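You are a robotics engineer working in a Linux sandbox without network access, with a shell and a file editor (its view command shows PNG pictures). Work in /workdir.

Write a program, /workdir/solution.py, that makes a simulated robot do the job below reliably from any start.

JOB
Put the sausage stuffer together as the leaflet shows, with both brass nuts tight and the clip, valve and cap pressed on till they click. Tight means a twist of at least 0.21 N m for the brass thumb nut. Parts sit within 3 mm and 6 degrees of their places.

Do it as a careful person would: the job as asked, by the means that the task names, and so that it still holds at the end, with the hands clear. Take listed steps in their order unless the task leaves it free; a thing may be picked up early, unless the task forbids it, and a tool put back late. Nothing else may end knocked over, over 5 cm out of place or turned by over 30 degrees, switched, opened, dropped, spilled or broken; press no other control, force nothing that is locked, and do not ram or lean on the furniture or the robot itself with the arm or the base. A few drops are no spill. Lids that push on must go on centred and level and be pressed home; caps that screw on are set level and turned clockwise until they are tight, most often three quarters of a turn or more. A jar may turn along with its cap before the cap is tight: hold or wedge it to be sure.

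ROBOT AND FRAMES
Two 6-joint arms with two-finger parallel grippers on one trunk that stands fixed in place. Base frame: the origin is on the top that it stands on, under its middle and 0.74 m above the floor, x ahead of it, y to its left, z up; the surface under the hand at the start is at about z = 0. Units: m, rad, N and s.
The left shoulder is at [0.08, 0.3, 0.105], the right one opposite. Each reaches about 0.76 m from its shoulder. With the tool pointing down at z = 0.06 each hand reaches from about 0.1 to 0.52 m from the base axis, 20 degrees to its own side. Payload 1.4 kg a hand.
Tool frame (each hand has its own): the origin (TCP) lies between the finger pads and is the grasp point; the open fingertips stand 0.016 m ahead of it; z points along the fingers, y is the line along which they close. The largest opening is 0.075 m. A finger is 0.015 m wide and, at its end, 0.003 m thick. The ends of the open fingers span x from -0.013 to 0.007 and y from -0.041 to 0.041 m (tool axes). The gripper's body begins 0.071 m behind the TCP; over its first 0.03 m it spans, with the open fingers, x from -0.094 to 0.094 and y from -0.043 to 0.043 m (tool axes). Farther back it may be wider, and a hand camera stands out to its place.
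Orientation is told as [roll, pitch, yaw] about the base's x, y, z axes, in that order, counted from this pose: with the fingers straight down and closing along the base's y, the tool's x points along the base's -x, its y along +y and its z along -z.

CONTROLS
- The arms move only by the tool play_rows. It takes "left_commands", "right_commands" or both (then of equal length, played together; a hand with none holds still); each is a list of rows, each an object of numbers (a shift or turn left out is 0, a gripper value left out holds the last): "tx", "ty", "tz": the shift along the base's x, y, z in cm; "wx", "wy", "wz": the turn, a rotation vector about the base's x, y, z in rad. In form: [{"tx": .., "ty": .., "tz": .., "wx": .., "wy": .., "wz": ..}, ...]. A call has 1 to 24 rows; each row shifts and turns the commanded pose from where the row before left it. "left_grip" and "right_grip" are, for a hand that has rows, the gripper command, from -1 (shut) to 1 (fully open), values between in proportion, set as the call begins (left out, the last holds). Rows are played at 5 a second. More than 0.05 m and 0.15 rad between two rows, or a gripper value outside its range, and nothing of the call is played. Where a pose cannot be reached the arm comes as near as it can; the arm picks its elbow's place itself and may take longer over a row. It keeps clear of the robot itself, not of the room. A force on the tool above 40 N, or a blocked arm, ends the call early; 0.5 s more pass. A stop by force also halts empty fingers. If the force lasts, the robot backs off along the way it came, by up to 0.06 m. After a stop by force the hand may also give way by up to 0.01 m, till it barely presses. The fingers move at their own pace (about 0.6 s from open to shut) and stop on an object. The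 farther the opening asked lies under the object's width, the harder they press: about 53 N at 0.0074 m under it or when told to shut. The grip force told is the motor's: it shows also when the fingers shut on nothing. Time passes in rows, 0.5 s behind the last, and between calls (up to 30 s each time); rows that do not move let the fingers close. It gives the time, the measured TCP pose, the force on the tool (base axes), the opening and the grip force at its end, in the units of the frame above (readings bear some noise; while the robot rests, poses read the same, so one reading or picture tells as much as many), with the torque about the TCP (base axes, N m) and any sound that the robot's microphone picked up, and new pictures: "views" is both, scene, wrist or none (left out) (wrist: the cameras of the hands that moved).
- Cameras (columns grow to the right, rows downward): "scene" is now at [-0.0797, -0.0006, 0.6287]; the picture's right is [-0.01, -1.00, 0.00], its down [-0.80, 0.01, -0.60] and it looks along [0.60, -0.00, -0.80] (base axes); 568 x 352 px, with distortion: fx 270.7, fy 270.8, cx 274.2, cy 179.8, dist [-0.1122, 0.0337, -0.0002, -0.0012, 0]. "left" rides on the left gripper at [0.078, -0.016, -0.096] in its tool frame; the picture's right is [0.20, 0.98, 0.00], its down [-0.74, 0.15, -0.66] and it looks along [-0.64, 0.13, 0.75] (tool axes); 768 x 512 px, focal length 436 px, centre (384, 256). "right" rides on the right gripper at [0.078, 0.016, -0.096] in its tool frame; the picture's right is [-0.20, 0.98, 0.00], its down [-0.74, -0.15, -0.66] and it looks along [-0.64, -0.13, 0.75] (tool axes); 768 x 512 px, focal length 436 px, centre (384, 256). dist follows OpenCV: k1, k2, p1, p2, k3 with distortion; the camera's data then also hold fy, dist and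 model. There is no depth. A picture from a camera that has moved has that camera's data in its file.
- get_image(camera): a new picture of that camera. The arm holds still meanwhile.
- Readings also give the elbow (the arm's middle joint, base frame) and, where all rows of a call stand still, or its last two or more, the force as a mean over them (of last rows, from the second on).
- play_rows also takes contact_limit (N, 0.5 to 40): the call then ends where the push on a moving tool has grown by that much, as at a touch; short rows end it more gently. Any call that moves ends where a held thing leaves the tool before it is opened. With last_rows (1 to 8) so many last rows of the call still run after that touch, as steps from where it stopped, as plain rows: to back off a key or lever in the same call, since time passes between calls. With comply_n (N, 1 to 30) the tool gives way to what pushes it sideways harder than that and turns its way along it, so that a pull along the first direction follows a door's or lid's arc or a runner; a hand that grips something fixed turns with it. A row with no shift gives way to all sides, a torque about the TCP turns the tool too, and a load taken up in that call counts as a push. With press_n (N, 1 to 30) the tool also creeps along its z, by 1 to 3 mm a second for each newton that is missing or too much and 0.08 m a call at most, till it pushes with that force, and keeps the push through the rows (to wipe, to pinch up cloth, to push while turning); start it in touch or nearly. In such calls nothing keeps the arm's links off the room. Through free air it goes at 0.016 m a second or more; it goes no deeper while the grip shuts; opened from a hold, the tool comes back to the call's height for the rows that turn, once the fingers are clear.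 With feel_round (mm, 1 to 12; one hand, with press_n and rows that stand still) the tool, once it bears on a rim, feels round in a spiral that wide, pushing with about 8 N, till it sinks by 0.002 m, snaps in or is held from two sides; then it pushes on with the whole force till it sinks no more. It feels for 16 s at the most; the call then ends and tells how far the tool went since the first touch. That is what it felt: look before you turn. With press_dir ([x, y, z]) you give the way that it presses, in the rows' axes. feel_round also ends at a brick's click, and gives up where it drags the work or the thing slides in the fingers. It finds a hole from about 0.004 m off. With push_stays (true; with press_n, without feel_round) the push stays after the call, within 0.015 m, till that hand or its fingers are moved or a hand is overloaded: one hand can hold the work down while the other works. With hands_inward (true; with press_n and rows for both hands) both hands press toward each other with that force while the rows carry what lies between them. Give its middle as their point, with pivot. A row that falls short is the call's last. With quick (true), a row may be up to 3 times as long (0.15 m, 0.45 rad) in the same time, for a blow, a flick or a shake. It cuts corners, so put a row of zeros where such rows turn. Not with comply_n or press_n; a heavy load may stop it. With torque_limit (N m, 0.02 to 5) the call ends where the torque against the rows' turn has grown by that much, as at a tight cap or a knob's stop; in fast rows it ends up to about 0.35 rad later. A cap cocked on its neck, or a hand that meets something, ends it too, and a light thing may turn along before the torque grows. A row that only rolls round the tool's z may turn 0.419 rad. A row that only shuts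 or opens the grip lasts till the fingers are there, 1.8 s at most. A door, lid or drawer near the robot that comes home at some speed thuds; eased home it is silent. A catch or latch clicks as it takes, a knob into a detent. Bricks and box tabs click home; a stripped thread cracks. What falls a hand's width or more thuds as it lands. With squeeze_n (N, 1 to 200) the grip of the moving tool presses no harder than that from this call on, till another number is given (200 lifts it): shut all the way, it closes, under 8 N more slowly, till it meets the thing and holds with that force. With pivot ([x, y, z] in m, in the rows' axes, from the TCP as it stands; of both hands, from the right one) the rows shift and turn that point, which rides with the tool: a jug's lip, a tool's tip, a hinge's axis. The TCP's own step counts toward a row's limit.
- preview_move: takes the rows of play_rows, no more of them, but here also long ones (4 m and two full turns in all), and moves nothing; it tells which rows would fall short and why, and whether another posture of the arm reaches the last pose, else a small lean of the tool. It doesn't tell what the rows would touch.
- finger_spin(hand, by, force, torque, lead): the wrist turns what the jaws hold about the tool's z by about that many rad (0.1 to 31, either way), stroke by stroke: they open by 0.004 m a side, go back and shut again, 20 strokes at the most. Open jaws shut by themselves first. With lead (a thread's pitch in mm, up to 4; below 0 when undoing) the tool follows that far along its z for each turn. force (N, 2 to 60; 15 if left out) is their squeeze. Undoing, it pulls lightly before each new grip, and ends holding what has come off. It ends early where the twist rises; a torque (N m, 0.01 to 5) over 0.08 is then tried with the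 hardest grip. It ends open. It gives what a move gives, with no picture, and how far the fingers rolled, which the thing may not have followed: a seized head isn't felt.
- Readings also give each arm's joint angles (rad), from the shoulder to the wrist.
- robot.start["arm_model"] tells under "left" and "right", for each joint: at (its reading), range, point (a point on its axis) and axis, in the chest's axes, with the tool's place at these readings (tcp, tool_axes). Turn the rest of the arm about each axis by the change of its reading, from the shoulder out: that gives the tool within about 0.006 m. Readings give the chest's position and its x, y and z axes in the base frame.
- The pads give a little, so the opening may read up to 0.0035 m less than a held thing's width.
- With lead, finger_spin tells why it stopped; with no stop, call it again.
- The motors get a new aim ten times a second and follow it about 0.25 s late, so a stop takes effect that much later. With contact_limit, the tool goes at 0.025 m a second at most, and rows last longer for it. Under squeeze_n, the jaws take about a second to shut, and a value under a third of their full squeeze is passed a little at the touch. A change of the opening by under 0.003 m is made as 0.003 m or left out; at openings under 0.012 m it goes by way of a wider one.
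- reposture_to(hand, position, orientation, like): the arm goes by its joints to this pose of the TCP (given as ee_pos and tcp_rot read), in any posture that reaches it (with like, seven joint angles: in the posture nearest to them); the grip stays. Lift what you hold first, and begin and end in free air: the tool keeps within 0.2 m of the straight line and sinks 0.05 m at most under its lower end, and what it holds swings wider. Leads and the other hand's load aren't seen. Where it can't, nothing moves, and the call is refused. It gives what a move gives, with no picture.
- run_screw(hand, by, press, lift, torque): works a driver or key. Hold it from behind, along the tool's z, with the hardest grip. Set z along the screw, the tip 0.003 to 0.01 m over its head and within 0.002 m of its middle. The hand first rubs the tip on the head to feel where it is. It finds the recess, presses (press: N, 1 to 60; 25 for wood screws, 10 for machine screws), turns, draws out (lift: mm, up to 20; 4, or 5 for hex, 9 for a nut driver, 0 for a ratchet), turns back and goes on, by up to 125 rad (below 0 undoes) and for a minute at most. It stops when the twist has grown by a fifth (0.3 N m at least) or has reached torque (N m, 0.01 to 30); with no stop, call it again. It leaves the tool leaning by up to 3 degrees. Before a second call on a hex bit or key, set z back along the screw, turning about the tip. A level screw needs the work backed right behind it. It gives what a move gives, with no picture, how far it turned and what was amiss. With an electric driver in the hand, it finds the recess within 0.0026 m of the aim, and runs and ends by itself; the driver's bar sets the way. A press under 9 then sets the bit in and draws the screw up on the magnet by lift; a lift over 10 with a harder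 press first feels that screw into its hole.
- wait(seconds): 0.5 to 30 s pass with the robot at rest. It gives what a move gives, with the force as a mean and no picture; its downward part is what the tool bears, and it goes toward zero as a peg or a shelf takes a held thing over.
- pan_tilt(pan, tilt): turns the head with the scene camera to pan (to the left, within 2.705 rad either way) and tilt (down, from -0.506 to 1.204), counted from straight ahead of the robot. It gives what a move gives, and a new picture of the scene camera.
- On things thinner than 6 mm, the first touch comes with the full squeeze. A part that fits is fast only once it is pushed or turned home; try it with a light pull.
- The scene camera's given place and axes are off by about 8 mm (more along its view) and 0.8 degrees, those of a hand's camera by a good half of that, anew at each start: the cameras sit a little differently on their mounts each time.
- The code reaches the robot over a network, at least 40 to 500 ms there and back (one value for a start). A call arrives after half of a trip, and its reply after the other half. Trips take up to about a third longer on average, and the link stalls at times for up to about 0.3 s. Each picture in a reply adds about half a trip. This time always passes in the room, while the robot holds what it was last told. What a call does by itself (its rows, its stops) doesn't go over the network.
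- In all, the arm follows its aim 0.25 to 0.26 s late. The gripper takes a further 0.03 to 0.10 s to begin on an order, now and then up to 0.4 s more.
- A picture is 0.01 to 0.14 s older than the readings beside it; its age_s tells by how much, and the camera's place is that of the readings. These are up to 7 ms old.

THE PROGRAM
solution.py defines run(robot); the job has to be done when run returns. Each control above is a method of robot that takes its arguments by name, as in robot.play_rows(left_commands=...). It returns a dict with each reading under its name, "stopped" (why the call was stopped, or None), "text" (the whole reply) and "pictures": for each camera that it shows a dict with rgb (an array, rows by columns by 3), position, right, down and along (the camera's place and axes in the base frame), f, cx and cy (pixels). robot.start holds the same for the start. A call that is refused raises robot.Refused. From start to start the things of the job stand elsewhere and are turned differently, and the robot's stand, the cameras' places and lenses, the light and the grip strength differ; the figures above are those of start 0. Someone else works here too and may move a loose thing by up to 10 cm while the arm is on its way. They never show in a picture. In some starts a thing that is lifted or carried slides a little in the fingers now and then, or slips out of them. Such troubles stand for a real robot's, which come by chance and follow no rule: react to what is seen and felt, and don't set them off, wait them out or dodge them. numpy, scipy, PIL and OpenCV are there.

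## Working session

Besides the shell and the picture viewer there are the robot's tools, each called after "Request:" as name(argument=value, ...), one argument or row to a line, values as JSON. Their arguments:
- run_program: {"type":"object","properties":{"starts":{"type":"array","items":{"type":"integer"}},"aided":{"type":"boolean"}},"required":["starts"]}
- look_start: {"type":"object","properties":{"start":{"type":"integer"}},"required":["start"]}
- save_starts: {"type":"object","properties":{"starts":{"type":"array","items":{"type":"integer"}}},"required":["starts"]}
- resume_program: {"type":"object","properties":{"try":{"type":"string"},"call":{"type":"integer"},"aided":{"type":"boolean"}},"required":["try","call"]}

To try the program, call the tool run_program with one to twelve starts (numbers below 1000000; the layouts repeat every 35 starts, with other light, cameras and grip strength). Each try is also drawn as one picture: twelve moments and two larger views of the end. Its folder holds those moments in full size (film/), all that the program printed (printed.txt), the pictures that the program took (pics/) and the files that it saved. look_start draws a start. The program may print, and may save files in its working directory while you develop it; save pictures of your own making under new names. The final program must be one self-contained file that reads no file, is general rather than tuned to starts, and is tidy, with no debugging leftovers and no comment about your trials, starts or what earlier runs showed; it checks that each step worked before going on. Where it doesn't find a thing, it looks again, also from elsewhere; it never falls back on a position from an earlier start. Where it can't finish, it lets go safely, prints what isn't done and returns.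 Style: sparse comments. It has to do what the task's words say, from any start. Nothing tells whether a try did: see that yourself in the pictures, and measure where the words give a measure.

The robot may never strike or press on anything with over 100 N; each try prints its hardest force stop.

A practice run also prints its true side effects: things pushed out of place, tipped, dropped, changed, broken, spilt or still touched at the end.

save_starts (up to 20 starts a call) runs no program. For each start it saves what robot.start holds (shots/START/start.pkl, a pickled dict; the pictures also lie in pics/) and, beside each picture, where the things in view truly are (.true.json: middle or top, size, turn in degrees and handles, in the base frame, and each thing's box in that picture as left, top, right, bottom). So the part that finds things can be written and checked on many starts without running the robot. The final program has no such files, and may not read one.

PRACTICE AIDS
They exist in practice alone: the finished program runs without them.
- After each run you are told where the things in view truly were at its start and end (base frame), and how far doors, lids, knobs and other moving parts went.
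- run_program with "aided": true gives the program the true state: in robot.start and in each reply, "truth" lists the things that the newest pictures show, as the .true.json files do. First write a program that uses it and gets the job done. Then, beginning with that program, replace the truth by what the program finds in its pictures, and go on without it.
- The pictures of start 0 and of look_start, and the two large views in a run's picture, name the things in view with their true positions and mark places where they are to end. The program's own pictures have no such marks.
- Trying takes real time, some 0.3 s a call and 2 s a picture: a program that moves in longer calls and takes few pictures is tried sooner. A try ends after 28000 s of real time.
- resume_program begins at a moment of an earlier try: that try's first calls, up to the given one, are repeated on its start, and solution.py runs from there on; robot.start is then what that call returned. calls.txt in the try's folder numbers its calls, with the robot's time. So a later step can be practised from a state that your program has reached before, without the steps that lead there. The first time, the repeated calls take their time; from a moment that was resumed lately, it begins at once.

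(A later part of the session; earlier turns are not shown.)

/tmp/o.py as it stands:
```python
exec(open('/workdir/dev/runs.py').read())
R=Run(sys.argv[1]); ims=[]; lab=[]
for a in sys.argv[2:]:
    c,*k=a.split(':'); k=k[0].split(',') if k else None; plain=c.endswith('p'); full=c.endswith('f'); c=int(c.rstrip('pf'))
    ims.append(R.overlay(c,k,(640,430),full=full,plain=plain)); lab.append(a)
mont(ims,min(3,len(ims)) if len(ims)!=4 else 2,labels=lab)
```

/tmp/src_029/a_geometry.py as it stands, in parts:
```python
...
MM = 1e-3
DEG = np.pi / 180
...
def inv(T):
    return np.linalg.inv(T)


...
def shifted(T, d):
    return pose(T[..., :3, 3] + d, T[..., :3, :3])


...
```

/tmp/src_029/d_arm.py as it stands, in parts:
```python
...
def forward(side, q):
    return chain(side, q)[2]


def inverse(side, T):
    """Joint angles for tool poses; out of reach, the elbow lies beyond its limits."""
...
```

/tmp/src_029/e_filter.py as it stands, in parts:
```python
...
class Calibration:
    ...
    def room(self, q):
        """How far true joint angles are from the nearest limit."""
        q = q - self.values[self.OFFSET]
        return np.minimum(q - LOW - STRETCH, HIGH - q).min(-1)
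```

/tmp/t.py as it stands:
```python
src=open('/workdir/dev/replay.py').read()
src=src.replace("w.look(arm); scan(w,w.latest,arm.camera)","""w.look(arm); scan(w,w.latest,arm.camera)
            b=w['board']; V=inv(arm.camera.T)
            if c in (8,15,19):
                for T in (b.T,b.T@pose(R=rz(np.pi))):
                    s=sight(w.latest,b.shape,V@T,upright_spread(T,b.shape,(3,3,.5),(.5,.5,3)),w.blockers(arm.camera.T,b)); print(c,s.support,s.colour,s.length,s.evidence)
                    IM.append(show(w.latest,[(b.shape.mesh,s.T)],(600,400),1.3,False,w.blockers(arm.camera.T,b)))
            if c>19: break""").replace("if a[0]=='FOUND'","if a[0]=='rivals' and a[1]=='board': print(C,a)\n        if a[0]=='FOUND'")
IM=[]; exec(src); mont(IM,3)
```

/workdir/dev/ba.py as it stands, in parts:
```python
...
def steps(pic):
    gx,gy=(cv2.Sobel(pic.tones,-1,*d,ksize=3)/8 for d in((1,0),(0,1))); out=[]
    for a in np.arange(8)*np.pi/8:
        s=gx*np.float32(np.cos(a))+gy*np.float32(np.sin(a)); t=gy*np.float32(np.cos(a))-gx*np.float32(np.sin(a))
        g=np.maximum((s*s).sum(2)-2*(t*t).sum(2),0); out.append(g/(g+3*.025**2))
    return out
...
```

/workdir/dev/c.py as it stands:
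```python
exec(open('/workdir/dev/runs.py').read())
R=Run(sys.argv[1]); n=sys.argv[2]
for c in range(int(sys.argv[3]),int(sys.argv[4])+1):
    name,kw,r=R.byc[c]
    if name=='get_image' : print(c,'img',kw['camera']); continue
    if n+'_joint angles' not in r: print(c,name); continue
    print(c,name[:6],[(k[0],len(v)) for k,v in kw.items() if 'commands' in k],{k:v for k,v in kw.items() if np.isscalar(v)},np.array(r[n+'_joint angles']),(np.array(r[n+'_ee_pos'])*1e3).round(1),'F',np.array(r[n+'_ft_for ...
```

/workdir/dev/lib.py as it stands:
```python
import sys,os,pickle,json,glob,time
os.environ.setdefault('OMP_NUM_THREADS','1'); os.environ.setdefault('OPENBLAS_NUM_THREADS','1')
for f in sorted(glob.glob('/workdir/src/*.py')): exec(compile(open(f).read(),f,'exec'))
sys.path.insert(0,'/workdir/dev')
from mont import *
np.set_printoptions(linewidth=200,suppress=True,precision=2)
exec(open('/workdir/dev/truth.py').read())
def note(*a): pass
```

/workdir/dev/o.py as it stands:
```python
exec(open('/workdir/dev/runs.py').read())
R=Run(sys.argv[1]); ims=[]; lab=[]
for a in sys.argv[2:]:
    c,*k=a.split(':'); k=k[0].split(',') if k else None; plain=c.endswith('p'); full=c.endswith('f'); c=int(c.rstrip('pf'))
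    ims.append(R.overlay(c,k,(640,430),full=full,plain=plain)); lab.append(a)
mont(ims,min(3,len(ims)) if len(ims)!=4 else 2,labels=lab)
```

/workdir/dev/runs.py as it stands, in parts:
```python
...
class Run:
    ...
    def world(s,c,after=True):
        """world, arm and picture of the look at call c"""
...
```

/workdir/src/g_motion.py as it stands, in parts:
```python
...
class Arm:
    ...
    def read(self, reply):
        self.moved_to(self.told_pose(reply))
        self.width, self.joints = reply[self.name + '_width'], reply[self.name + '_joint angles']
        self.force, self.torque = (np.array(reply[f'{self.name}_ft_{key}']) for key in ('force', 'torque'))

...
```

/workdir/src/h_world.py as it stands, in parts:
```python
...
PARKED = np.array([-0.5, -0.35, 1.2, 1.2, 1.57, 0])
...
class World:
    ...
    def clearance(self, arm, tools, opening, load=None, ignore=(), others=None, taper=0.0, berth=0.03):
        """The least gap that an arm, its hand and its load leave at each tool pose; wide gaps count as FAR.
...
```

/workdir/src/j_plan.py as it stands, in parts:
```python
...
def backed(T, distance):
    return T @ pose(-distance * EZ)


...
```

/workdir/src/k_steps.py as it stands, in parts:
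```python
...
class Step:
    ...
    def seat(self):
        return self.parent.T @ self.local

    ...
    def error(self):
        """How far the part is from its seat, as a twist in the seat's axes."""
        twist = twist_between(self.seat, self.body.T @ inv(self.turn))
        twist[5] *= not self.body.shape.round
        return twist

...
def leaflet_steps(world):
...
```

```bash
cd /workdir; cat src/i_find.py; cat dev/runs.py; cat /tmp/v.py; cat dev/l.sh; cat build.py
```

```text
# ---------------------------------------------------------------- finding things

HOLDERS = dict(rod=(-0.105, 0, 0.0105), valve=(-0.0525, 0, 0.017))
MISTAKABLE = {RED: (RED, MEAT), MEAT: (RED, MEAT, STEEL), WHITE: (WHITE, STEEL), STEEL: (WHITE, STEEL, MEAT),
              WOOD: (WOOD, BRASS), BRASS: (BRASS,), BLUE: (BLUE,), BLACK: (BLACK, HOLE)}
# The least edge support, colour match and clear surroundings on which a body counts as found
CREDIBLE = dict(frame=(0.52, 0.5, 0.5), leaflet=(0.56, 0.5, 0), board=(0.53, 0.45, 0.7), barrel=(0.5, 0.2, 0.7),
                yoke=(0.68, 0.2, 0.7), piston=(0.62, 0.5, 0.65), crank=(0.55, 0.3, 0.65), pan=(0.54, 0.45, 0.7),
                horn=(0.62, 0.45, 0.7), clip=(0.63, 0.25, 0.8), rod=(0.54, 0.2, 0.85), cap=(0.7, 0.35, 0.75),
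                nut=(0.52, 0.5, 0.7), valve=(0.55, 0.5, 0.7))
CLOSE, EDGE = 0.42, 0.72
Candidate = collections.namedtuple('Candidate', 'T shift turn seen')


def grown(mask, steps):
    return ndimage.distance_transform_edt(~mask) <= steps if mask.any() else mask


class Finder:
    """Looks for bodies in one picture, wherever and however they may lie, and charts the table."""

    def __init__(self, world, picture, camera):
        self.world, self.picture, self.camera, self.outlines = world, picture, camera, {}
        self.view, self.eye = inv(camera.T), camera.T[:3, 3]
        self.robot = picture.valid[::2, ::2] == 0
        for arm in world.arms:
            balls = [link_balls(arm.side, arm.angles), [(*(shoulder(arm.side) - z * EZ), 0.055) for z in (0, 0.06)]]
            if camera is not arm.camera:
                balls.append(placed_balls(arm.T, hand_balls(arm.gap_mm)[-6:]))
            balls = np.concatenate(balls)
            self.robot |= picture.discs(apply(self.view, balls[:, :3]), balls[:, 3])
            self.robot |= grown(picture.silhouette(hand_mesh(arm.gap_mm), self.view @ arm.T), 2)
        self.innocent = np.maximum(picture.materials[TABLE], self.explained())

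    def outline(self, body, colours=None):
        if (body, colours) not in self.outlines:
            self.outlines[body, colours] = self.picture.silhouette(body.shape.mesh, self.view @ body.T, colours)
        return self.outlines[body, colours]

    def explained(self, but=()):
        return np.any([self.robot] + [self.outline(body) for body in self.world.known if body.kind not in but], 0)

    def on_plane(self, pixel, height):
        ray = self.picture.rays(pixel) @ self.view[:3, :3]
        return self.eye + ray * (height - self.eye[2]) / min(ray[2], -0.05)

    def on_ray(self, T, point, pixel):
        """A pose moved over the table until one of its points shows at a pixel."""
        return shifted(T, self.on_plane(pixel, apply(T, point)[2]) - apply(T, point))

    def blobs(self, body):
        """Middles and radii, in pixels, of the unexplained patches that have a body's colour and about its size."""
        picture, mesh, key = self.picture, body.shape.mesh, body.shape.key
        if body.kind == 'leaflet':
            spots = self.world['frame'].middle * EY + [(0.6, y, mesh.centre[2]) for y in (-0.12, 0.12)]
            return [(pixel, 130) for pixel in picture.project(apply(self.view, spots)) if picture.contains(pixel)]
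        mask = (picture.materials[key] > 0.4) & ~self.robot
        for other in self.world.known:
            earlier = KINDS.index(other.kind) <= KINDS.index(body.kind)
            if (other.fitted or earlier) and (body.kind, other.kind) != ('barrel', 'leaflet'):
                mask &= ~grown(self.outline(other, (PAPER, *MISTAKABLE[key])), 1.5)
        mask = cv2.morphologyEx(mask.astype(np.uint8), cv2.MORPH_CLOSE, np.ones((3, 3)))
        _, _, stats, middles = cv2.connectedComponentsWithStats(mask)
        found, level = [], apply(body.shape.rests[0], body.shape.key_point)[2]
        for pixels, middle in zip(4 * stats[1:, cv2.CC_STAT_AREA], 2 * middles[1:] + 0.5):
            spot = self.on_plane(middle, level)
            distance = norm(spot - self.eye)
            misfit = abs(np.log(pixels * (distance / picture.f) ** 2 / (mesh.area[mesh.colours == key].sum() / 4)))
            if misfit > 2 or not 0.04 < spot[0] < 0.8 or abs(spot[1]) > 0.75:
                continue
            ring = apply(self.view, spot + (mesh.radius + 0.012) * ALL_ROUND[:, 0])
            apart = self.innocent[picture.half_size_index(ring)].mean()
            if apart > 0.6 and misfit < 1.2:
                body.glimpses.append((spot * (1, 1, 0), apart ** 2 * np.exp(-misfit ** 2)))
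            if apart > 0.4 and distance < CLOSE + 1.5 * mesh.radius + (self.camera is self.world.head):
                found.append((misfit - 2 * apart, middle, np.sqrt(pixels / np.pi)))
        return [blob[1:] for blob in sorted(found, key=lambda blob: blob[0])[:4]]

    def ways_to_lie(self, body, spot):
        """A body's possible poses near a spot, and how sure their level (mm) and their tilt (degrees) are."""
        flat = resting_poses(body.shape, np.zeros((1, 3)), body.shape.rests, 15)
        if body.kind == 'leaflet':
            return flat[flat[:, 0, 1] > 0.85], 4, 2
        for base in (self.world['board'], self.world['frame']):
            if base.known and body.shape.mesh.radius < 0.05:
                if base.shape.distance(apply(inv(base.T), [(*spot[:2], 0.01)]))[0] < body.shape.mesh.radius + 0.006:
                    leaning = [pose(0.004 * EZ, rot(25 * DEG * R[0])) @ flat[0] for R in ALL_ROUND[::3]]
                    return np.r_[flat, shifted(flat, 0.011 * EZ), leaning], 3.5, 8
        return flat, 0.4, 0.4

    def riders(self, body, T):
        return [(other.shape.mesh, self.view @ T @ inv(body.T) @ other.T) for other in self.world.riders(body)]

    def blockers(self, body, T):
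        return self.world.blockers(self.camera.T, body, *self.world.riders(body)) + self.riders(body, T)

    def slide(self, body, T, reach):
        """The best match of a pose that is moved over the table by some pixels and turned a little, and that pose."""
        template = Template(self.picture, body.shape, self.view @ T, self.blockers(body, T))
        if not template.usable:
            return 0, T
        middle = template.points.mean(0)
        poses = [turned(T, angle * DEG * EZ, apply(T, middle)) for angle in (0, -5, 5)]
        scores = np.array([template.scores(self.picture, self.view @ P, reach) for P in poses])
        k, y, x = np.unravel_index(scores.argmax(), scores.shape)
        pixel = self.picture.project(apply(self.view @ T, middle)) + 2 * np.array([x - reach, y - reach])
        return scores.max(), self.on_ray(poses[k], middle, pixel)

    def fit(self, body, T, level, tilt):
        shift, turn = (6, 6, level), (tilt, tilt, 8)
        guess = self.camera.guess().inverse() @ Guess(T)
        covariance = self.world.belief.covariance(guess) + upright_spread(T, body.shape, shift, turn)
        seen = Sighting(self.picture, body.shape, guess.T, covariance, self.blockers(body, T), guess.T, 10)
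        return Candidate(T, shift, turn, seen)

    def candidates(self, body, pixel, radius):
        """Fits of the ways to lie that match a patch of colour about as well as the best one."""
        shape, reach = body.shape, int(min(0.4 * radius + 4, PAD - 5))
        ways, level, tilt = self.ways_to_lie(body, self.on_plane(pixel, 0.015))
        matches = [self.slide(body, self.on_ray(T, shape.key_point, pixel), reach) for T in ways]
        least = max(max(score for score, _ in matches) - 0.1, 0.35)
        return [self.fit(body, self.slide(body, T, 4)[1], level, tilt) for score, T in matches if score > least]

    def credible(self, body, seen, leniency):
        """Whether a fit is good, mostly in view, and surrounded by bare table or by what is known."""
        picture, T = self.picture, self.camera.T @ seen.T
        inside = np.any([picture.silhouette(*item) for item in [(body.shape.mesh, seen.T), *self.riders(body, T)]], 0)
        band = grown(inside, 2 + 3 * picture.coarseness) & ~grown(inside, 1)
        apart = self.innocent[band].mean()
        shown = seen.length / Edges(picture, body.shape.mesh, seen.T, self.riders(body, T), True).length.sum()
        note('candidate', body, seen, shown, apart, self)
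        least = np.r_[CREDIBLE[body.kind], 0.65 if body.shape.sites else 0.5] * (1 - 0.25 * leniency)
        least[0] += (0.05 * sum(norm(apply(T, body.shape.mesh.centre) - ghost) < 0.02 for ghost in body.ghosts)
                     + 0.12 * (body.kind == 'rod' and T[2, 2] < 0.5) - 0.1 * (self.camera is self.world.head))
        return (np.array([seen.support, seen.colour, apart, shown]) > least).all() and seen.surprise < 20

    def identify(self, body, leniency):
        blobs = self.blobs(body)
        if self.camera is self.world.head and KINDS.index(body.kind) >= KINDS.index('piston'):
            return
        groups = [self.candidates(body, *blob) for blob in blobs]
        if body.kind in HOLDERS and self.world['board'].known:
            groups.append([self.fit(body, self.world['board'].T @ pose(HOLDERS[body.kind]), 0.5, 2)])
        if body.step and body.step.tried and body.step.parent.known:
            groups.append([self.fit(body, shifted(body.step.seat, t * body.step.entry * body.step.out), 4, 3)
                           for t in (0, 0.5, 1)])
        groups = [sorted((c for c in group if c.seen.length), key=lambda c: -c.seen.evidence) for group in groups]
        groups = [group for group in groups if group and self.credible(body, group[0].seen, leniency)]
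        if groups:
            self.adopt(body, *max(groups, key=lambda group: group[0].seen.merit))

    def adopt(self, body, best, *others):
        world = self.world
        body.set_down(best.T, np.multiply(best.shift, (3, 3, 1)), best.turn)
        world.belief.absorb(self.camera.guess().inverse() @ body.guess(), best.seen.information, best.seen.pull)
        self.view, self.eye, self.outlines = inv(self.camera.T), self.camera.T[:3, 3], {}
        self.innocent = np.maximum(self.innocent, self.outline(body))
        pixel = self.picture.project(apply(self.view @ body.T, body.shape.key_point))
        body.rivals = [(0, inv(body.T) @ self.on_ray(other.T, body.shape.key_point, pixel)) for other in others]
        body.sights = [] if self.camera is world.head else [unit(body.middle - self.eye)]
        world.reconsider(self.picture, self.camera, body)
        note('FOUND', body.kind, body.middle / MM, best.seen, len(body.rivals))
        for other in world.known:
            if KINDS.index(other.kind) > KINDS.index(body.kind) and not other.fitted and body.shape.sites:
                if body.shape.distance(apply(inv(body.T) @ other.T, other.shape.cloud)).mean() < 4 * MM:
                    other.lose()
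        near = norm(GROUND - body.middle * (1, 1, 0)) - body.shape.mesh.radius
        world.clutter[near < 0.03] = np.minimum(world.clutter[near < 0.03], 1)

    def review(self, body):
        """Tries all ways to lie once more against a body that is well in view."""
        picture, mesh, T = self.picture, body.shape.mesh, self.view @ body.T
        shown, whole = (Edges(picture, mesh, T, *rest).length.sum() for rest in ([self.blockers(body, body.T)], [[], True]))
        if shown < 0.55 * whole or norm(body.middle - self.eye) > CLOSE + mesh.radius:
            return
        body.sights.append(unit(body.middle - self.eye))
        if body.kind != 'rod' and body.middle[2] < body.shape.mesh.radius + 0.02:
            others = self.candidates(body, picture.project(apply(T, body.shape.key_point)), 0)
            body.rivals += [(-1.2 * RIVAL_MARGIN, inv(body.T) @ other.T) for other in others]
            if self.world.reconsider(picture, self.camera, body):
                self.world.measure(picture, self.camera, body, True)

    def chart(self):
        """Notes which parts of the table have been seen, and which of them bear something unknown."""
        world, picture = self.world, self.picture
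        cells = picture.half_size_index(apply(self.view, GROUND))
        plain = (picture.materials[TABLE] > 0.3) & (picture.cues[:BINS, PAD:-PAD, PAD:-PAD].max(0) < EDGE)
        free, bare = ~grown(self.explained(), 4)[cells], ndimage.uniform_filter(plain * 1.0, 5)[cells] > 0.7
        close = (norm(GROUND - self.eye) < CLOSE) & ~grown(self.explained(but=('board', 'frame'))[cells], 2)
        world.clutter[free] = np.where(bare, 0, world.clutter + 1)[free]
        world.unseen[~grown(~(free & bare), 2)] *= 0.1
        if self.camera is world.head:
            world.paper[free] = picture.materials[PAPER][cells][free] > 0.4
        else:
            world.unseen[close] *= 0.35
        tall = (ndimage.uniform_filter(world.paper * 1.0, (15, 7)) > 0.6) & (GROUND[..., 0] > 0.53)
        dense = ndimage.binary_opening(ndimage.uniform_filter((world.clutter > 1) * 1.0, 5) > 0.4, np.ones((3, 3)))
        cluttered = grown(dense, 1)
        for body in world.known:
            if body.shape.mesh.radius < 0.05:
                cluttered &= norm(GROUND - body.middle * (1, 1, 0)) > body.shape.mesh.radius + 0.012
        world.relief = np.maximum(grown(tall, 4) * TALL_HEIGHT, cluttered * CLUTTER_HEIGHT)


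def scan(world, picture, camera, leniency=0, found=()):
    finder = Finder(world, picture, camera)
    for body in world.bodies:
        if not body.known:
            finder.identify(body, leniency)
        elif body in found and (body.doubtful or body.kind == 'board' and not world['rod'].known):
            finder.review(body)
    finder.chart()
exec(open('/workdir/dev/lib.py').read())
_h=open('/workdir/dev/hooks.py').read(); DEV={}
exec(_h[_h.index('def restore'):_h.index('_measure = World')])
def rundir(n):
    if '.' in n: return '/workdir/runs/%03d_start%s'%(int(n.split('.')[0]),n.split('.')[1])
    return glob.glob('/workdir/runs/%s*'%n)[0]
class Run:
    class Refused(Exception): pass
    def __init__(s,n):
        s.d=rundir(n); s.log=pickle.load(open(s.d+'/log.pkl','rb')); s.k=0
        files=sorted(glob.glob(s.d+'/pics/*.png'),key=lambda f:int(os.path.basename(f).split('_')[0])); s.files={}
        by={}
        for f in files: by.setdefault(os.path.basename(f)[:-4].split('_')[1],[]).append((f,json.load(open(f[:-4]+'.json'))))
        for c,name,kw,r in s.log:
            for cam,p in r['pictures'].items():
                while by.get(cam):
                    f,j=by[cam].pop(0)
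                    if abs(np.array(j['position'])-p['position']).max()<1e-6 and abs(np.array(j['along'])-p['along']).max()<1e-6: s.files[c,cam]=f; break
        s.byc={c:(name,kw,r) for c,name,kw,r in s.log}
        s.start=s.reply(0)
        if not s.start['pictures']: s.start['pictures']=pickle.load(open('/workdir/shots/0/start.pkl','rb'))['pictures']
        if os.path.exists(s.d+'/looks.pkl'): s.looks={l[0]:l for l in pickle.load(open(s.d+'/looks.pkl','rb'))}
    def reply(s,c):
        r=dict(s.byc[c][2]); r['pictures']={cam:dict(p,rgb=cv2.imread(s.files[c,cam])[...,::-1]) for cam,p in r['pictures'].items()}; return r
    def __getattr__(s,name):
        if name not in ('play_rows','get_image','pan_tilt','wait'): raise AttributeError(name)
        def call(**kw):
            s.k+=1; assert s.log[s.k][1]==name,(s.k,name); return s.reply(s.log[s.k][0])
        return call
    def world(s,c,after=True):
        """world, arm and picture of the look at call c"""
        _,name,focus,st0,st1,widths=s.looks[c]; w=World(s)
        restore(w,pickle.loads(pickle.dumps(dict(st1 if after else st0,P=st0['P'].astype(float)))))
        for a,x in zip(w.arms,widths): a.width=x
        arm=w.arms[name=='right']; pic=Picture(s.reply(c)['pictures'][name],arm.table_tone)
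        if not arm.held: pic.blank(pic.silhouette(hand_mesh(arm.gap_mm),inv(arm.camera.local)))
        w.focus=[w.bodies[i] for i in focus]
        return w,arm,pic
    def overlay(s,c,kinds=None,size=(700,470),full=False,plain=False,gain=1.3):
        w,arm,pic=s.world(c); V=inv(arm.camera.T)
        bs=[b for b in w.bodies if b.known and (b.kind in kinds if kinds else full or b in w.focus)]
        items=[(b.shape.mesh,V@b.T) for b in bs]; bl=w.blockers(arm.camera.T)
        box=(0,0,*pic.size) if full else None
        if not full:
            px=Edges(pic,*items[0],[]).pixels if not kinds else np.concatenate([Edges(pic,m,T,[]).pixels for b,(m,T) in zip(bs,items) if b.kind==kinds[0]])
            if not kinds: px=Edges(pic,w.focus[0].shape.mesh,V@w.focus[0].T,[]).pixels
            box=(*(px.min(0)-25),*(px.max(0)+25)) if len(px) else None
        return show(pic,[] if plain else items,size,gain,False,bl,box)
def state(n,name='end',width=None):
    R=Run(n); w=World(R); restore(w,pickle.load(open(glob.glob(R.d+'/state_*%s.pkl'%name)[0],'rb')))
    c=int(os.path.basename(glob.glob(R.d+'/state_*%s.pkl'%name)[0]).split('_')[1])
    for k in range(c,-1,-1):
        if k in R.byc and 'left_width' in R.byc[k][2]: break
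    for a in w.arms: a.width=R.byc[k][2][a.name+'_width']
    return R,w
exec(open('/workdir/dev/runs.py').read())
import time
for name in ('valve','end'):
    R,w=state('29.7',name)
    steps=leaflet_steps(w); st=steps[5]; b=st.body
    print(b.T[:3].round(3), len(b.rivals))
    _bl=best_leg
    def best_leg(*a):
        r=_bl(*a); print('%.1f'%r[0],end=' '); return r
    t=time.time(); m=plan_move(w,b,st.seat,st.rise); print(time.time()-t, m and m.stopover[0,:3].round(2))
    best_leg=_bl
import resource; print(resource.getrusage(0).ru_maxrss>>10,'MB')
#!/bin/bash
# l.sh RUN [from-pattern] [all]
if [[ $1 == *.* ]]; then f=$(printf /workdir/runs/%03d_start%s/log.txt ${1%.*} ${1#*.}); else f=$(ls -d /workdir/runs/$1*|head -1)/log.txt; fi
if [ -n "$3" ]; then cat $f; else grep -v "saw \|found \|^ *\^\|^ *~\|^    [a-zA-Z_]" $f; fi | sed -n "/${2:-.}/,\$p" | sed 's/File "solution.py", //' | cut -c1-170
#!/usr/bin/env python3
"""build.py final | build.py [truth=1] [stop=NAME] [skip=a,b] [state=FILE] [extra=FILE]"""
import sys,glob,re,base64,zlib
src=''.join(open(f).read() for f in sorted(glob.glob('/workdir/src/*.py')))
if sys.argv[1:]==['final']:
    src=re.sub(r'^ *note\(.*\)\n','',src,flags=re.M)
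    assert 'note(' not in src
else:
    cfg=dict(a.split('=',1) for a in sys.argv[1:])
    if 'skip' in cfg: cfg['skip']=cfg['skip'].split(',')
    if 'state' in cfg:
        f,=glob.glob(cfg['state']); print('resume at call',int(re.search(r'state_(\d+)',f).group(1)),f)
        cfg['state']=base64.b64encode(zlib.compress(open(f,'rb').read())).decode()
    t=open('/workdir/dev/truth.py').read(); t=t[:t.index('def show')]
    src+='\n\nCONFIG=%r\n'%cfg+t+open('/workdir/dev/hooks.py').read()
    if 'extra' in cfg: src+=open(cfg['extra']).read()
compile(src,'solution.py','exec'); open('/workdir/solution.py','w').write(src)
```

```bash
cd /workdir; python3 dev/t.py 32 2>&1 | cut -c1-220 | head -70; cat dev/t.py
```

```text
7 | #87 LOST barrel || horn 1.2mm 7°, piston 1.7mm 16°, yoke 2.4mm 0°, crank 1.7mm 5°t, valve 5.9mm 0°
12 | barrel:#195 LOST cap; valve:#463 left arm would meet robot; rod:#941 rod cannot be put there as it is held; #943 a pose is out of reach || 
14 | drip pan:#212 pan has slipped out; #212 LOST pan; valve:#705 valve cannot be put there as it is hel; #923 left arm would meet robot; second nut:#1201 right arm was stopped on its way: stop; #1201 LOST nut; #1232 nut
19 | valve:#472 LOST valve; #472 valve is not where it was; #472 LOST valve; #614 valve lies otherwise than planned for; #632 LOST board; #815 valve is not where it was; #815 LOST valve; #1076 valve is nowhere to be seen
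20 | horn:#283 horn is not where it was; #283 LOST horn; #311 horn is not where it was; #311 LOST horn; #339 horn is not where it was; #339 LOST horn; #367 horn is not where it was; #367 LOST horn; #395 horn is not where
21 | drip pan:#151 fingers did not get round pan; piston:#436 left arm was stopped on its way: stopp; #436 LOST piston; valve:#540 there is no way to take valve || 
24 | #116 LOST cap; #142 LOST board; horn:#337 left arm would meet robot; valve:#627 valve cannot be put there as it is hel; cap:#1713 cap cannot be put there as it is held || horn 2.6mm 1°t, piston 1.8mm 4°, crank 1.7mm
25 | valve:#551 there is no way to take valve; #572 fingers did not get round valve; #587 valve lies otherwise than planned for; #622 fingers did not get round valve; #652 there is no way to take valve || 
26 | #127 LOST cap; drip pan:#140 pan is not where it was; #140 LOST pan; #178 LOST barrel; horn:#446 horn cannot be put there as it is held; #448 left arm would meet robot; #449 there is no free path; #451 left arm woul
Traceback (most recent call last):
  File "/workdir/dev/t.py", line 14, in <module>
    for c,name,kw,r in pickle.load(open(d+'/log.pkl','rb')):
                                   ~~~~^^^^^^^^^^^^^^^^^^^
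FileNotFoundError: [Errno 2] No such file or directory: '/workdir/runs/032_start27/log.pkl'
"""t.py RUN : troubles and true end errors of each start of a run"""
exec(open('/workdir/dev/runs.py').read())
SEAT=dict(pan=((0,-115,14),),barrel=((0,0,14),),horn=((0,-46,37.3),),clip=((0,-48.5,46.2),),piston=((0,0,87),),valve=((24.4,0,105),),yoke=((0,0,143.8),),rod=((0,0,99.3),),cap=((0,0,218.3),),crank=((16,-43.9,172),),nut=((-70,0,153.6),(70,0,153.6)))
for d in sorted(glob.glob('/workdir/runs/%03d_start*'%int(sys.argv[1])),key=lambda d:int(d.split('start')[1])):
    out=[]; step=''; last=None
    for l in open(d+'/log.txt'):
        if '=====' in l: step=l.split('=====')[1].strip()
        m=re.search(r'(#\d+) \d+s +(?:TROUBLE (.{0,42})|(LOST \w+)|reply: .*passed its limit (at \d+ N))',l)
        if m:
            t=next(g for g in m.groups()[1:] if g).replace('the ','')
            if t!=last: out.append('%s%s %s'%(step+':' if step else '',m[1],t)); step=''
            last=t
    tr={}
    for c,name,kw,r in pickle.load(open(d+'/log.pkl','rb')):
        for t in r.get('truth') or []:
            if t['name'] in TN: tr[t['name'],'nut' in t['name'] and tuple(np.round(np.array(t['centre'])/0.05))]=t
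    err=[]
    if tr:
        F=truth_poses(tr['stuffer frame',False])[1][0]
        for t in tr.values():
            k=TN[t['name']]
            if k in SEAT:
                sh=shapes()[k]; T=inv(F)@truth_poses(t)[1][0]
                dist=min(norm(apply(T,sh.mesh.centre)-apply(pose(np.array(s)*MM),sh.mesh.centre)) for s in SEAT[k])/MM
                ang=sh.angle_between(T,np.eye(4))/DEG if not t['tilt'] else t['tilt']
                if dist<15 and (dist>2.2 or ang>3): err.append('%s %.1fmm %.0f°%s'%(k,dist,ang,'t'*bool(t['tilt'])))
    print(d.split('start')[1],'|','; '.join(out),'||',', '.join(err))
```

```bash
cd /workdir; dev/l.sh 32.12 "= rod" | grep -v "rub \|reply" | head -70
```

```text
#912 1842s ===== rod
#913 1842s move rod right False
#917 1847s pick rod [0.0 -0.1 -0.0 | 0.0 -0.0 -0.0] opening 32.00
#919 1850s pick rod [0.1 -0.1 -0.1 | 0.0 0.0 -0.0] opening 32.00
#921 1854s at grasp [ 0.42 -0.08 -0.57]
#922 1855s width 11.00 12
#940 1878s look rod [-9.3 9.1 102.8 | 2.7 2.9 -0.0]
#941 1882s TROUBLE the rod cannot be put there as it is held
#942 1884s TROUBLE the rod cannot be put there as it is held
#943 1885s TROUBLE the rod cannot be put there as it is held
#943 1885s TROUBLE a pose is out of reach
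#943 1885s TROUBLE a pose is out of reach
#943 1885s TROUBLE a pose is out of reach
#943 1885s TROUBLE a pose is out of reach
#943 1885s TROUBLE a pose is out of reach
#943 1885s Traceback (most recent call last):
  line 2925, in run
  line 2742, in run
  line 2892, in do_step
  line 2723, in do_step
  line 2694, in advance
  line 2673, in clear_hands
  line 1122, in retreat
  line 1086, in follow
  line 1104, in steer
  line 989, in within_limits
<run_path>.Trouble: a pose is out of reach
```

```bash
cd /workdir; dev/l.sh 32.12 "= rod" all | sed -n 1,48p; echo; dev/l.sh 32.14 "= rod" | grep -v "rub " | head -40; python3 dev/c.py 32.12 right 921 945 | cut -c1-200
```

```text
#912 1842s ===== rod
#913 1842s move rod right False
#917 1847s       saw rod sup 0.64 col 0.47 len 324 sur 0.3  [0.1 0.0 0.0 | 0.0 0.0 -0.0]
#917 1847s pick rod [0.0 -0.1 -0.0 | 0.0 -0.0 -0.0] opening 32.00
#919 1850s       saw rod sup 0.53 col 0.43 len 468 sur 0.6  [0.1 -0.2 -0.0 | -0.0 -0.0 0.0]
#919 1850s pick rod [0.1 -0.1 -0.1 | 0.0 0.0 -0.0] opening 32.00
#921 1854s at grasp [ 0.42 -0.08 -0.57]
#922 1855s width 11.00 12
#924 1858s       saw rod sup 0.59 col 0.40 len 431 sur 1.4  [0.6 -4.2 -0.3 | -1.9 -0.2 0.0]
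#931 1869s       saw rod sup 0.50 col 0.56 len 427 sur 5.5  [0.4 -2.2 -2.2 | -0.8 -0.2 -0.0]
#939 1878s       saw rod sup 0.50 col 0.52 len 426 sur 0.6  [-0.1 0.5 -0.1 | 0.2 0.1 0.0]
#940 1878s       saw yoke sup 0.71 col 0.79 len 1554 sur 1.2  [0.0 0.0 -0.0 | -0.0 -0.0 -0.0]
#940 1878s       saw rod sup 0.42 col 0.82 len 507 sur 10.0  [-0.5 6.9 0.3 | 2.8 0.1 0.0]
#940 1878s look rod [-9.3 9.1 102.8 | 2.7 2.9 -0.0]
#941 1882s TROUBLE the rod cannot be put there as it is held
#942 1884s TROUBLE the rod cannot be put there as it is held
#943 1885s TROUBLE the rod cannot be put there as it is held
#943 1885s TROUBLE a pose is out of reach
#943 1885s TROUBLE a pose is out of reach
#943 1885s TROUBLE a pose is out of reach
#943 1885s TROUBLE a pose is out of reach
#943 1885s TROUBLE a pose is out of reach
#943 1885s Traceback (most recent call last):
  line 2925, in run
    _run(Recorder(robot))
    ~~~~^^^^^^^^^^^^^^^^^
  line 2742, in run
    do_step(world, step)
    ~~~~~~~^^^^^^^^^^^^^
  line 2892, in do_step
    _do_step(world, step)
    ~~~~~~~~^^^^^^^^^^^^^
  line 2723, in do_step
    if advance(world, step):
       ~~~~~~~^^^^^^^^^^^^^
  line 2694, in advance
    clear_hands(world)
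    ~~~~~~~~~~~^^^^^^^
  line 2673, in clear_hands
    arm.retreat(shifted(arm.T, lift_for(world, body)), 0.005, **GENTLY)
    ~~~~~~~~~~~^^^^^^^^^^^^^^^^^^^^^^^^^^^^^^^^^^^^^^^^^^^^^^^^^^^^^^^^
  line 1122, in retreat
    return self.follow(way[:count], **options) if count else None
           ~~~~~~~~~~~^^^^^^^^^^^^^^^^^^^^^^^^
  line 1086, in follow
    return self.steer([self.calibration.reading_for(T) for T in poses], **options)
           ~~~~~~~~~~^^^^^^^^^^^^^^^^^^^^^^^^^^^^^^^^^^^^^^^^^^^^^^^^^^^^^^^^^^^^^
  line 1104, in steer

#1411 2510s ===== rod
#1412 2510s move rod right False
#1422 2527s pick rod [0.1 0.2 -0.1 | 0.0 -0.0 -0.0] opening 32.00
#1424 2529s pick rod [0.3 -0.8 -0.3 | -0.0 -0.0 0.0] opening 32.00
#1427 2534s at grasp [0.77 0.33 0.09]
#1428 2535s width 10.70 12
#1445 2556s look rod [-9.2 6.5 101.2 | 3.0 4.2 0.0]
#1448 2559s       MISSED rod sup 0.22 col 0.53 len 365 sur 0.5  
#1448 2559s look rod [9.1 -5.0 100.5 | -1.1 -1.8 0.0]
#1449 2564s    reply: stopped in row 8 (right hand): the force on the tool changed by as much as was asked
#1452 2564s       MISSED rod sup 0.23 col 0.53 len 360 sur 3.7  
#1452 2564s look rod [14.3 -9.5 100.4 | -2.4 -2.9 0.0]
#1452 2564s probe True in by -11.36
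#1467 2585s look rod [-29.5 -7.0 103.6 | -2.6 11.8 -0.0]
#1467 2585s coaxed 11 [-29.5 -7.0 103.6 | -2.6 11.8 -0.0]
#1470 2590s       MISSED rod sup 0.15 col 0.76 len 499 sur 3.2  
#1471 2590s       MISSED rod sup 0.21 col 0.56 len 409 sur 0.9  
#1471 2590s look rod [0.9 -13.5 102.9 | -2.2 -0.3 -0.0]
#1472 2590s       MISSED rod sup 0.36 col 0.60 len 466 sur 10.1  
#1473 2590s look rod [-17.0 3.7 95.3 | 4.1 5.6 0.0]
#1476 2596s look rod [-9.6 6.9 98.1 | 3.8 1.7 0.0]
#1479 2601s look rod [-40.5 -16.1 99.8 | -8.3 18.3 -0.0]
#1479 2601s probe False in by -15.80
#1489 2614s look rod [-9.5 99.3 5.6 | 38.2 1.4 0.0]
#1489 2614s coaxed 6 [-9.5 99.3 5.6 | 38.2 1.4 0.0]
#1493 2623s look rod [-19.2 19.1 98.9 | 8.0 4.7 -0.0]
#1494 2626s TROUBLE the rod cannot be put there as it is held
#1495 2628s TROUBLE the rod cannot be put there as it is held
#1496 2630s TROUBLE the rod cannot be put there as it is held
#1497 2632s TROUBLE the rod cannot be put there as it is held
#1498 2635s TROUBLE the rod cannot be put there as it is held
#1499 2637s TROUBLE the rod cannot be put there as it is held
#1500 2639s TROUBLE the rod cannot be put there as it is held
#1501 2642s TROUBLE the rod cannot be put there as it is held
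#1501 2642s Traceback (most recent call last):
  line 2925, in run
  line 2742, in run
  line 2892, in do_step
  line 2723, in do_step
  line 2694, in advance
921 play_r [('r', 6)] {'contact_limit': 12} [0.5  0.03 0.   1.98 0.26 1.66 0.11] [ 441.1 -102.4  127.6] F [-4.  -2.5 -1.7] T [-0.06  0.08 -0.1 ] 
922 play_r [('r', 1)] {'squeeze_n': 200, 'right_grip': -1.0} [0.5  0.03 0.   1.98 0.26 1.66 0.11] [ 441.1 -102.2  127.8] F [0.2 1.2 1.2] T [ 0.01  0.11 -0.07] 
923 play_r [('r', 9)] {} [0.5  0.01 0.   1.86 0.42 1.65 0.11] [ 439.4 -104.5  162.8] F [ 0.7  1.  -4.2] T [ 0.03 -0.08 -0.06] 
924 img right
925 preview_move
926 preview_move
927 play_r [('r', 24)] {} [ 0.63  0.26  0.    0.91  1.1   1.48 -0.04] [411.5 -27.1 322.5] F [-2.4 -2.4 -4.3] T [ 0.02 -0.04 -0.06] 
928 play_r [('r', 4)] {} [ 0.71  0.34  0.    0.75  1.16  1.35 -0.14] [385.8  20.6 334.7] F [-4.6 -3.4 -7.8] T [ 0.06 -0.04 -0.04] 
929 repost [] {'hand': 'right'} [ 0.71  0.35  0.    0.75  1.16  1.35 -0.14] [384.6  21.5 334.3] F [0.1 0.4 0.2] T [ 0.04 -0.03 -0.06] 
930 play_r [('r', 5)] {} [ 0.75  0.41  0.    0.71  1.14  1.33 -0.16] [384.6  48.7 320.5] F [ 0.1 -1.2  2.2] T [-0.05  0.05  0.09] 
931 img right
932 preview_move
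933 play_r [('l', 11)] {} [ 0.75  0.41  0.    0.71  1.14  1.33 -0.16] [384.7  48.9 320.2] F [-0.9 -1.   0.7] T [-0.06  0.05  0.05] 
934 repost [] {'hand': 'left'} [ 0.75  0.41  0.    0.71  1.14  1.33 -0.16] [384.7  48.9 320.1] F [ 0.1 -0.7 -0.4] T [-0.08  0.05  0.05] 
935 play_r [('l', 5)] {} [ 0.75  0.41  0.    0.71  1.14  1.33 -0.16] [384.7  49.  320. ] F [ 0.6 -0.3  0.1] T [-0.08  0.07  0.01] 
936 preview_move
937 play_r [('r', 3)] {'contact_limit': 12} [ 0.74  0.37  0.    0.82  1.05  1.32 -0.16] [389.1  49.7 316.6] F [4.3 5.3 4.9] T [-0.1   0.05  0.02] 
938 play_r [('r', 3)] {'contact_limit': 12} [ 0.74  0.36  0.    0.81  1.05  1.32 -0.16] [388.4  49.6 323.9] F [1.  1.3 1.9] T [ 0.   -0.08 -0.01] 
939 img right
940 img left
941 play_r [('r', 4)] {'contact_limit': 15} [ 0.74  0.35  0.    0.85  1.02  1.32 -0.15] [388.5  50.2 318.6] F [5.6 5.2 6.1] T [-0.09  0.04  0.03] 
942 play_r [('r', 7)] {'contact_limit': 12} [ 0.74  0.47  0.    0.55  1.2   1.32 -0.16] [389.1  50.4 342.8] F [-5.2 -4.8 -7.7] T [ 0.05 -0.06  0.01] 
943 play_r [('r', 3)] {'contact_limit': 12} [ 0.74  0.52  0.    0.43  1.27  1.32 -0.16] [387.8  50.1 348.3] F [-3.7 -2.9 -5.3] T [ 0.03 -0.09  0.01] Traceback (most recent call last):
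  File "/workdir/dev/c.py", line 4, in <module>
    name,kw,r=R.byc[c]
              ~~~~~^^^
KeyError: 944
```

```bash
cd /workdir; cat > /tmp/v.py <<'E'
exec(open('/workdir/dev/runs.py').read())
np.set_printoptions(precision=3,suppress=True,linewidth=200)
for n,c in (('32.12',931),('32.12',940),('32.14',1445),('32.14',1493)):
    R=Run(n); c=max(k for k in R.looks if k<=c); w,arm,pic=R.world(c); steps=leaflet_steps(w); st=steps[9]
    a=[x for x in w.arms if x.held][0]; b=a.held
    turn=st.turn; tool=st.seat@turn@inv(b.local)
    print(n,c,'err',st.error()/np.r_[[MM]*3,[DEG]*3], 'offset',a.calibration.values[:6])
    for T in (a.T,tool,shifted(tool,st.out*st.height),backed(tool,0.04)):
        q=inverse(a.side,T); print('  q',q,'room',a.calibration.room(q),'gap',w.clearance(a,T[None],a.width,ignore=(b,),others=[forward(-a.side,PARKED)],taper=30))
E
python3 /tmp/v.py; python3 dev/o.py 32.12 924:rod 931:rod 939:rod 940:rod 940p:rod 940f
```

```text
32.12 931 err [ 5.934 -5.616 99.057 -0.938 -1.363 -0.   ] offset [-0.008 -0.009  0.006 -0.021 -0.011 -0.042]
  q [ 0.747  0.414  0.71   1.143  1.326 -0.208] room 0.2239764011293763 gap [0.038]
  q [ 0.743  0.192  1.466  0.581  1.318 -0.206] room 0.9342266484833024 gap [0.016]
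  q [ 0.744  0.38   0.786  1.072  1.318 -0.205] room 0.2995807745405701 gap [0.038]
  q [ 0.714  0.092  1.482  0.669  1.295 -0.224] room 0.84640090265264 gap [0.04]
32.12 940 err [ -9.273   9.062 102.791   2.712   2.931  -0.   ] offset [-0.008 -0.009  0.006 -0.021 -0.011 -0.042]
  q [ 0.743  0.363  0.807  1.048  1.32  -0.204] room 0.3206655993977181 gap [0.038]
  q [ 0.745  0.232  1.381  0.675  1.324 -0.21 ] room 0.8399488057866216 gap [0.017]
  q [ 0.746  0.525  0.486  1.278  1.325 -0.21 ] room -0.00016845984864247154 gap [0.037]
  q [ 0.717  0.141  1.385  0.767  1.303 -0.229] room 0.7481432597734377 gap [0.04]
32.14 1445 err [ -9.161   6.459 101.161   2.956   4.196   0.   ] offset [-0.001  0.005  0.004 -0.038 -0.016  0.017]
  q [ 0.596 -0.102  1.324  1.06   1.195 -0.325] room 0.4383225487163207 gap [0.04]
  q [ 0.571 -0.331  1.996  0.528  1.156 -0.309] room 0.970314695872488 gap [0.012]
  q [ 0.571 -0.201  1.475  0.92   1.156 -0.309] room 0.5784238132964017 gap [0.04]
  q [ 0.496 -0.419  1.958  0.675  1.096 -0.358] room 0.8229943781035138 gap [0.038]
32.14 1493 err [-19.226  19.074  98.866   7.972   4.693  -0.   ] offset [-0.001  0.005  0.005 -0.038 -0.017  0.017]
  q [ 0.354 -0.555  2.414 -0.55   0.812  0.172] room 0.644668454450064 gap [0.014]
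  q [ 0.374 -0.223  2.839 -1.494  0.826  0.213] room 0.08056905392864722 gap [-0.004]
  q [ 0.375 -0.515  2.54  -0.902  0.827  0.213] room 0.5187129320615806 gap [0.008]
  q [ 0.222 -0.23   2.951 -1.673  0.691  0.316] room -0.09878712452396732 gap [0.006]
```

View /tmp/m.png

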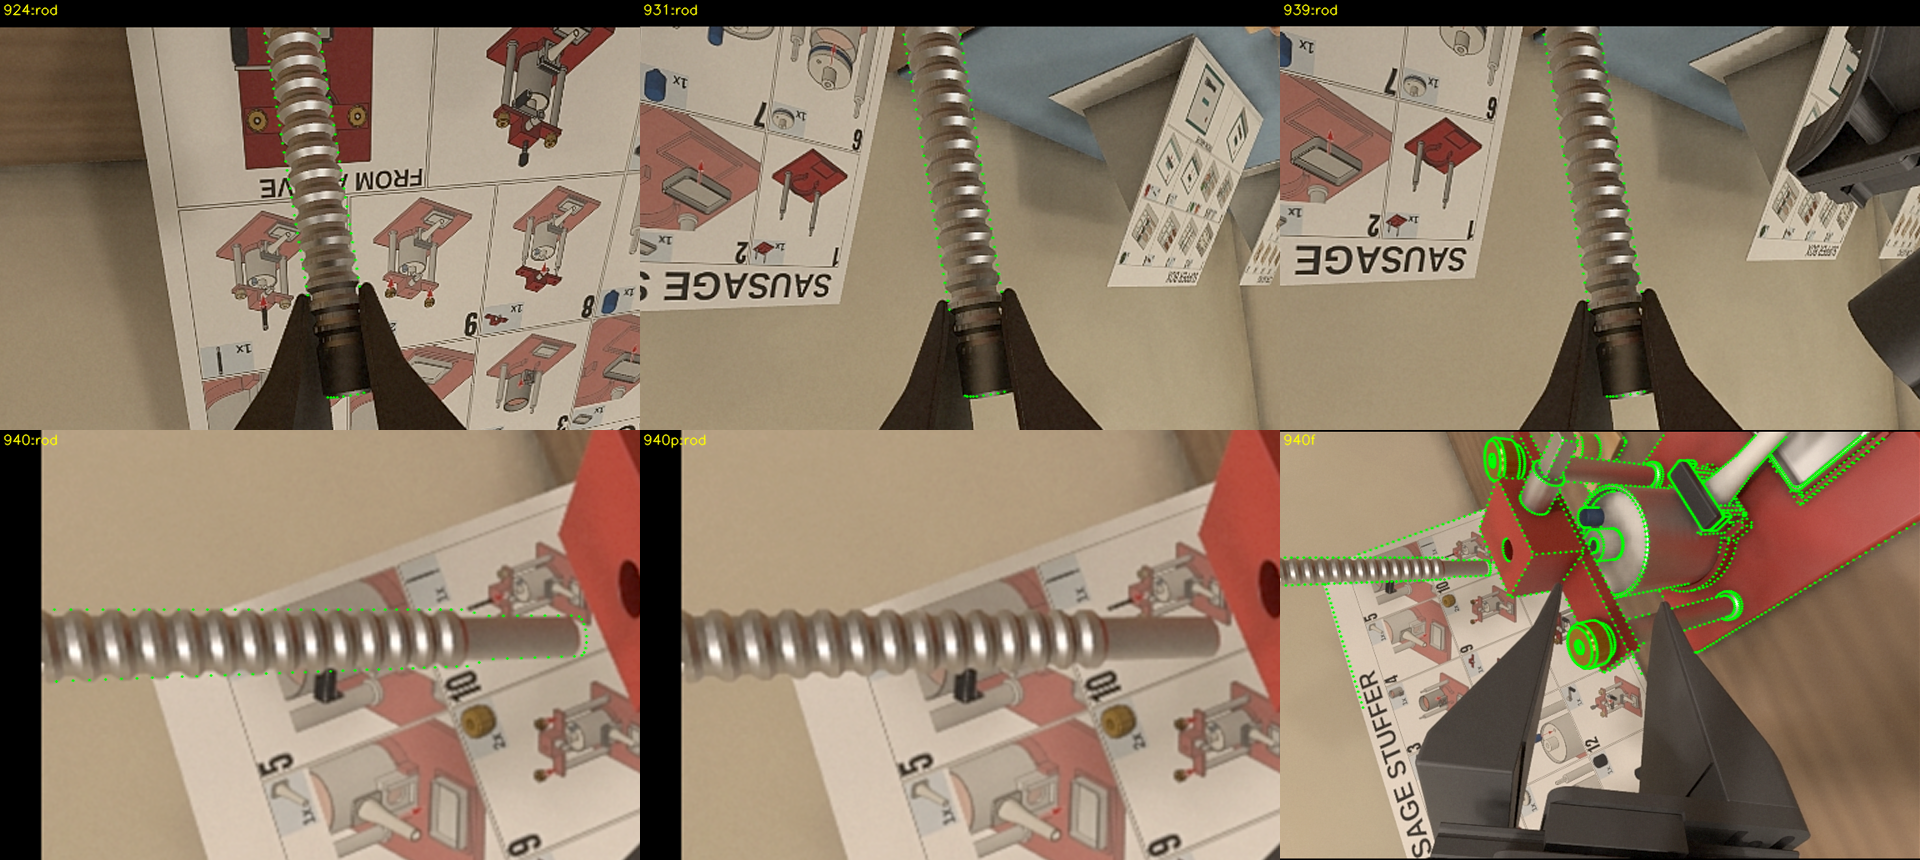

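```bash
cd /workdir; dev/l.sh 32.14 "= rod" all | grep -v "rub " | sed -n 8,32p;  python3 dev/o.py 32.14 1444:rod 1445:rod 1447:rod 1448f 1448p:rod 1452f
```

```text
#1428 2535s width 10.70 12
#1430 2538s       saw rod sup 0.48 col 0.40 len 436 sur 6.1  [-0.6 -1.9 0.5 | -0.8 0.3 0.0]
#1436 2546s       saw rod sup 0.33 col 0.72 len 445 sur 1.2  [1.5 -2.1 -0.3 | -0.8 -0.4 -0.0]
#1444 2556s       saw rod sup 0.32 col 0.74 len 438 sur 3.4  [1.2 -2.2 0.0 | -0.8 -0.5 -0.0]
#1445 2556s       saw yoke sup 0.79 col 0.86 len 1082 sur 1.7  [-0.0 0.0 -0.0 | -0.0 0.0 -0.0]
#1445 2556s       saw rod sup 0.51 col 0.73 len 376 sur 11.5  [4.1 -9.7 0.4 | -5.1 -2.1 -0.0]
#1445 2556s look rod [-9.2 6.5 101.2 | 3.0 4.2 0.0]
#1447 2559s       saw rod sup 0.27 col 0.77 len 446 sur 0.2  [-0.0 0.1 0.1 | 0.1 0.1 0.0]
#1448 2559s       saw yoke sup 0.78 col 0.86 len 1083 sur 0.7  [-0.0 0.0 -0.0 | 0.0 0.0 -0.0]
#1448 2559s       MISSED rod sup 0.22 col 0.53 len 365 sur 0.5  
#1448 2559s look rod [9.1 -5.0 100.5 | -1.1 -1.8 0.0]
#1449 2564s    reply: stopped in row 8 (right hand): the force on the tool changed by as much as was asked
#1451 2564s       saw rod sup 0.27 col 0.75 len 446 sur 0.6  [-0.1 0.1 0.0 | 0.1 0.1 0.0]
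#1452 2564s       saw yoke sup 0.79 col 0.87 len 1075 sur 0.3  [-0.0 0.0 -0.0 | -0.0 0.0 0.0]
#1452 2564s       MISSED rod sup 0.23 col 0.53 len 360 sur 3.7  
#1452 2564s look rod [14.3 -9.5 100.4 | -2.4 -2.9 0.0]
#1452 2564s probe True in by -11.36
#1466 2585s       saw rod sup 0.32 col 0.62 len 443 sur 1.4  [-0.2 -0.0 -0.1 | 0.2 0.1 0.0]
#1467 2585s       saw yoke sup 0.80 col 0.87 len 1075 sur 0.3  [-0.0 0.1 -0.0 | -0.0 0.0 -0.0]
#1467 2585s       saw rod sup 0.44 col 0.73 len 376 sur 6.0 LOOSE [17.8 -7.4 3.7 | -4.4 -12.3 -0.0]
#1467 2585s look rod [-29.5 -7.0 103.6 | -2.6 11.8 -0.0]
#1467 2585s coaxed 11 [-29.5 -7.0 103.6 | -2.6 11.8 -0.0]
#1470 2590s       MISSED rod sup 0.15 col 0.76 len 499 sur 3.2  
#1471 2590s       saw yoke sup 0.80 col 0.87 len 1089 sur 0.3  [-0.0 0.0 -0.0 | 0.0 0.0 -0.0]
#1471 2590s       MISSED rod sup 0.21 col 0.56 len 409 sur 0.9  
```

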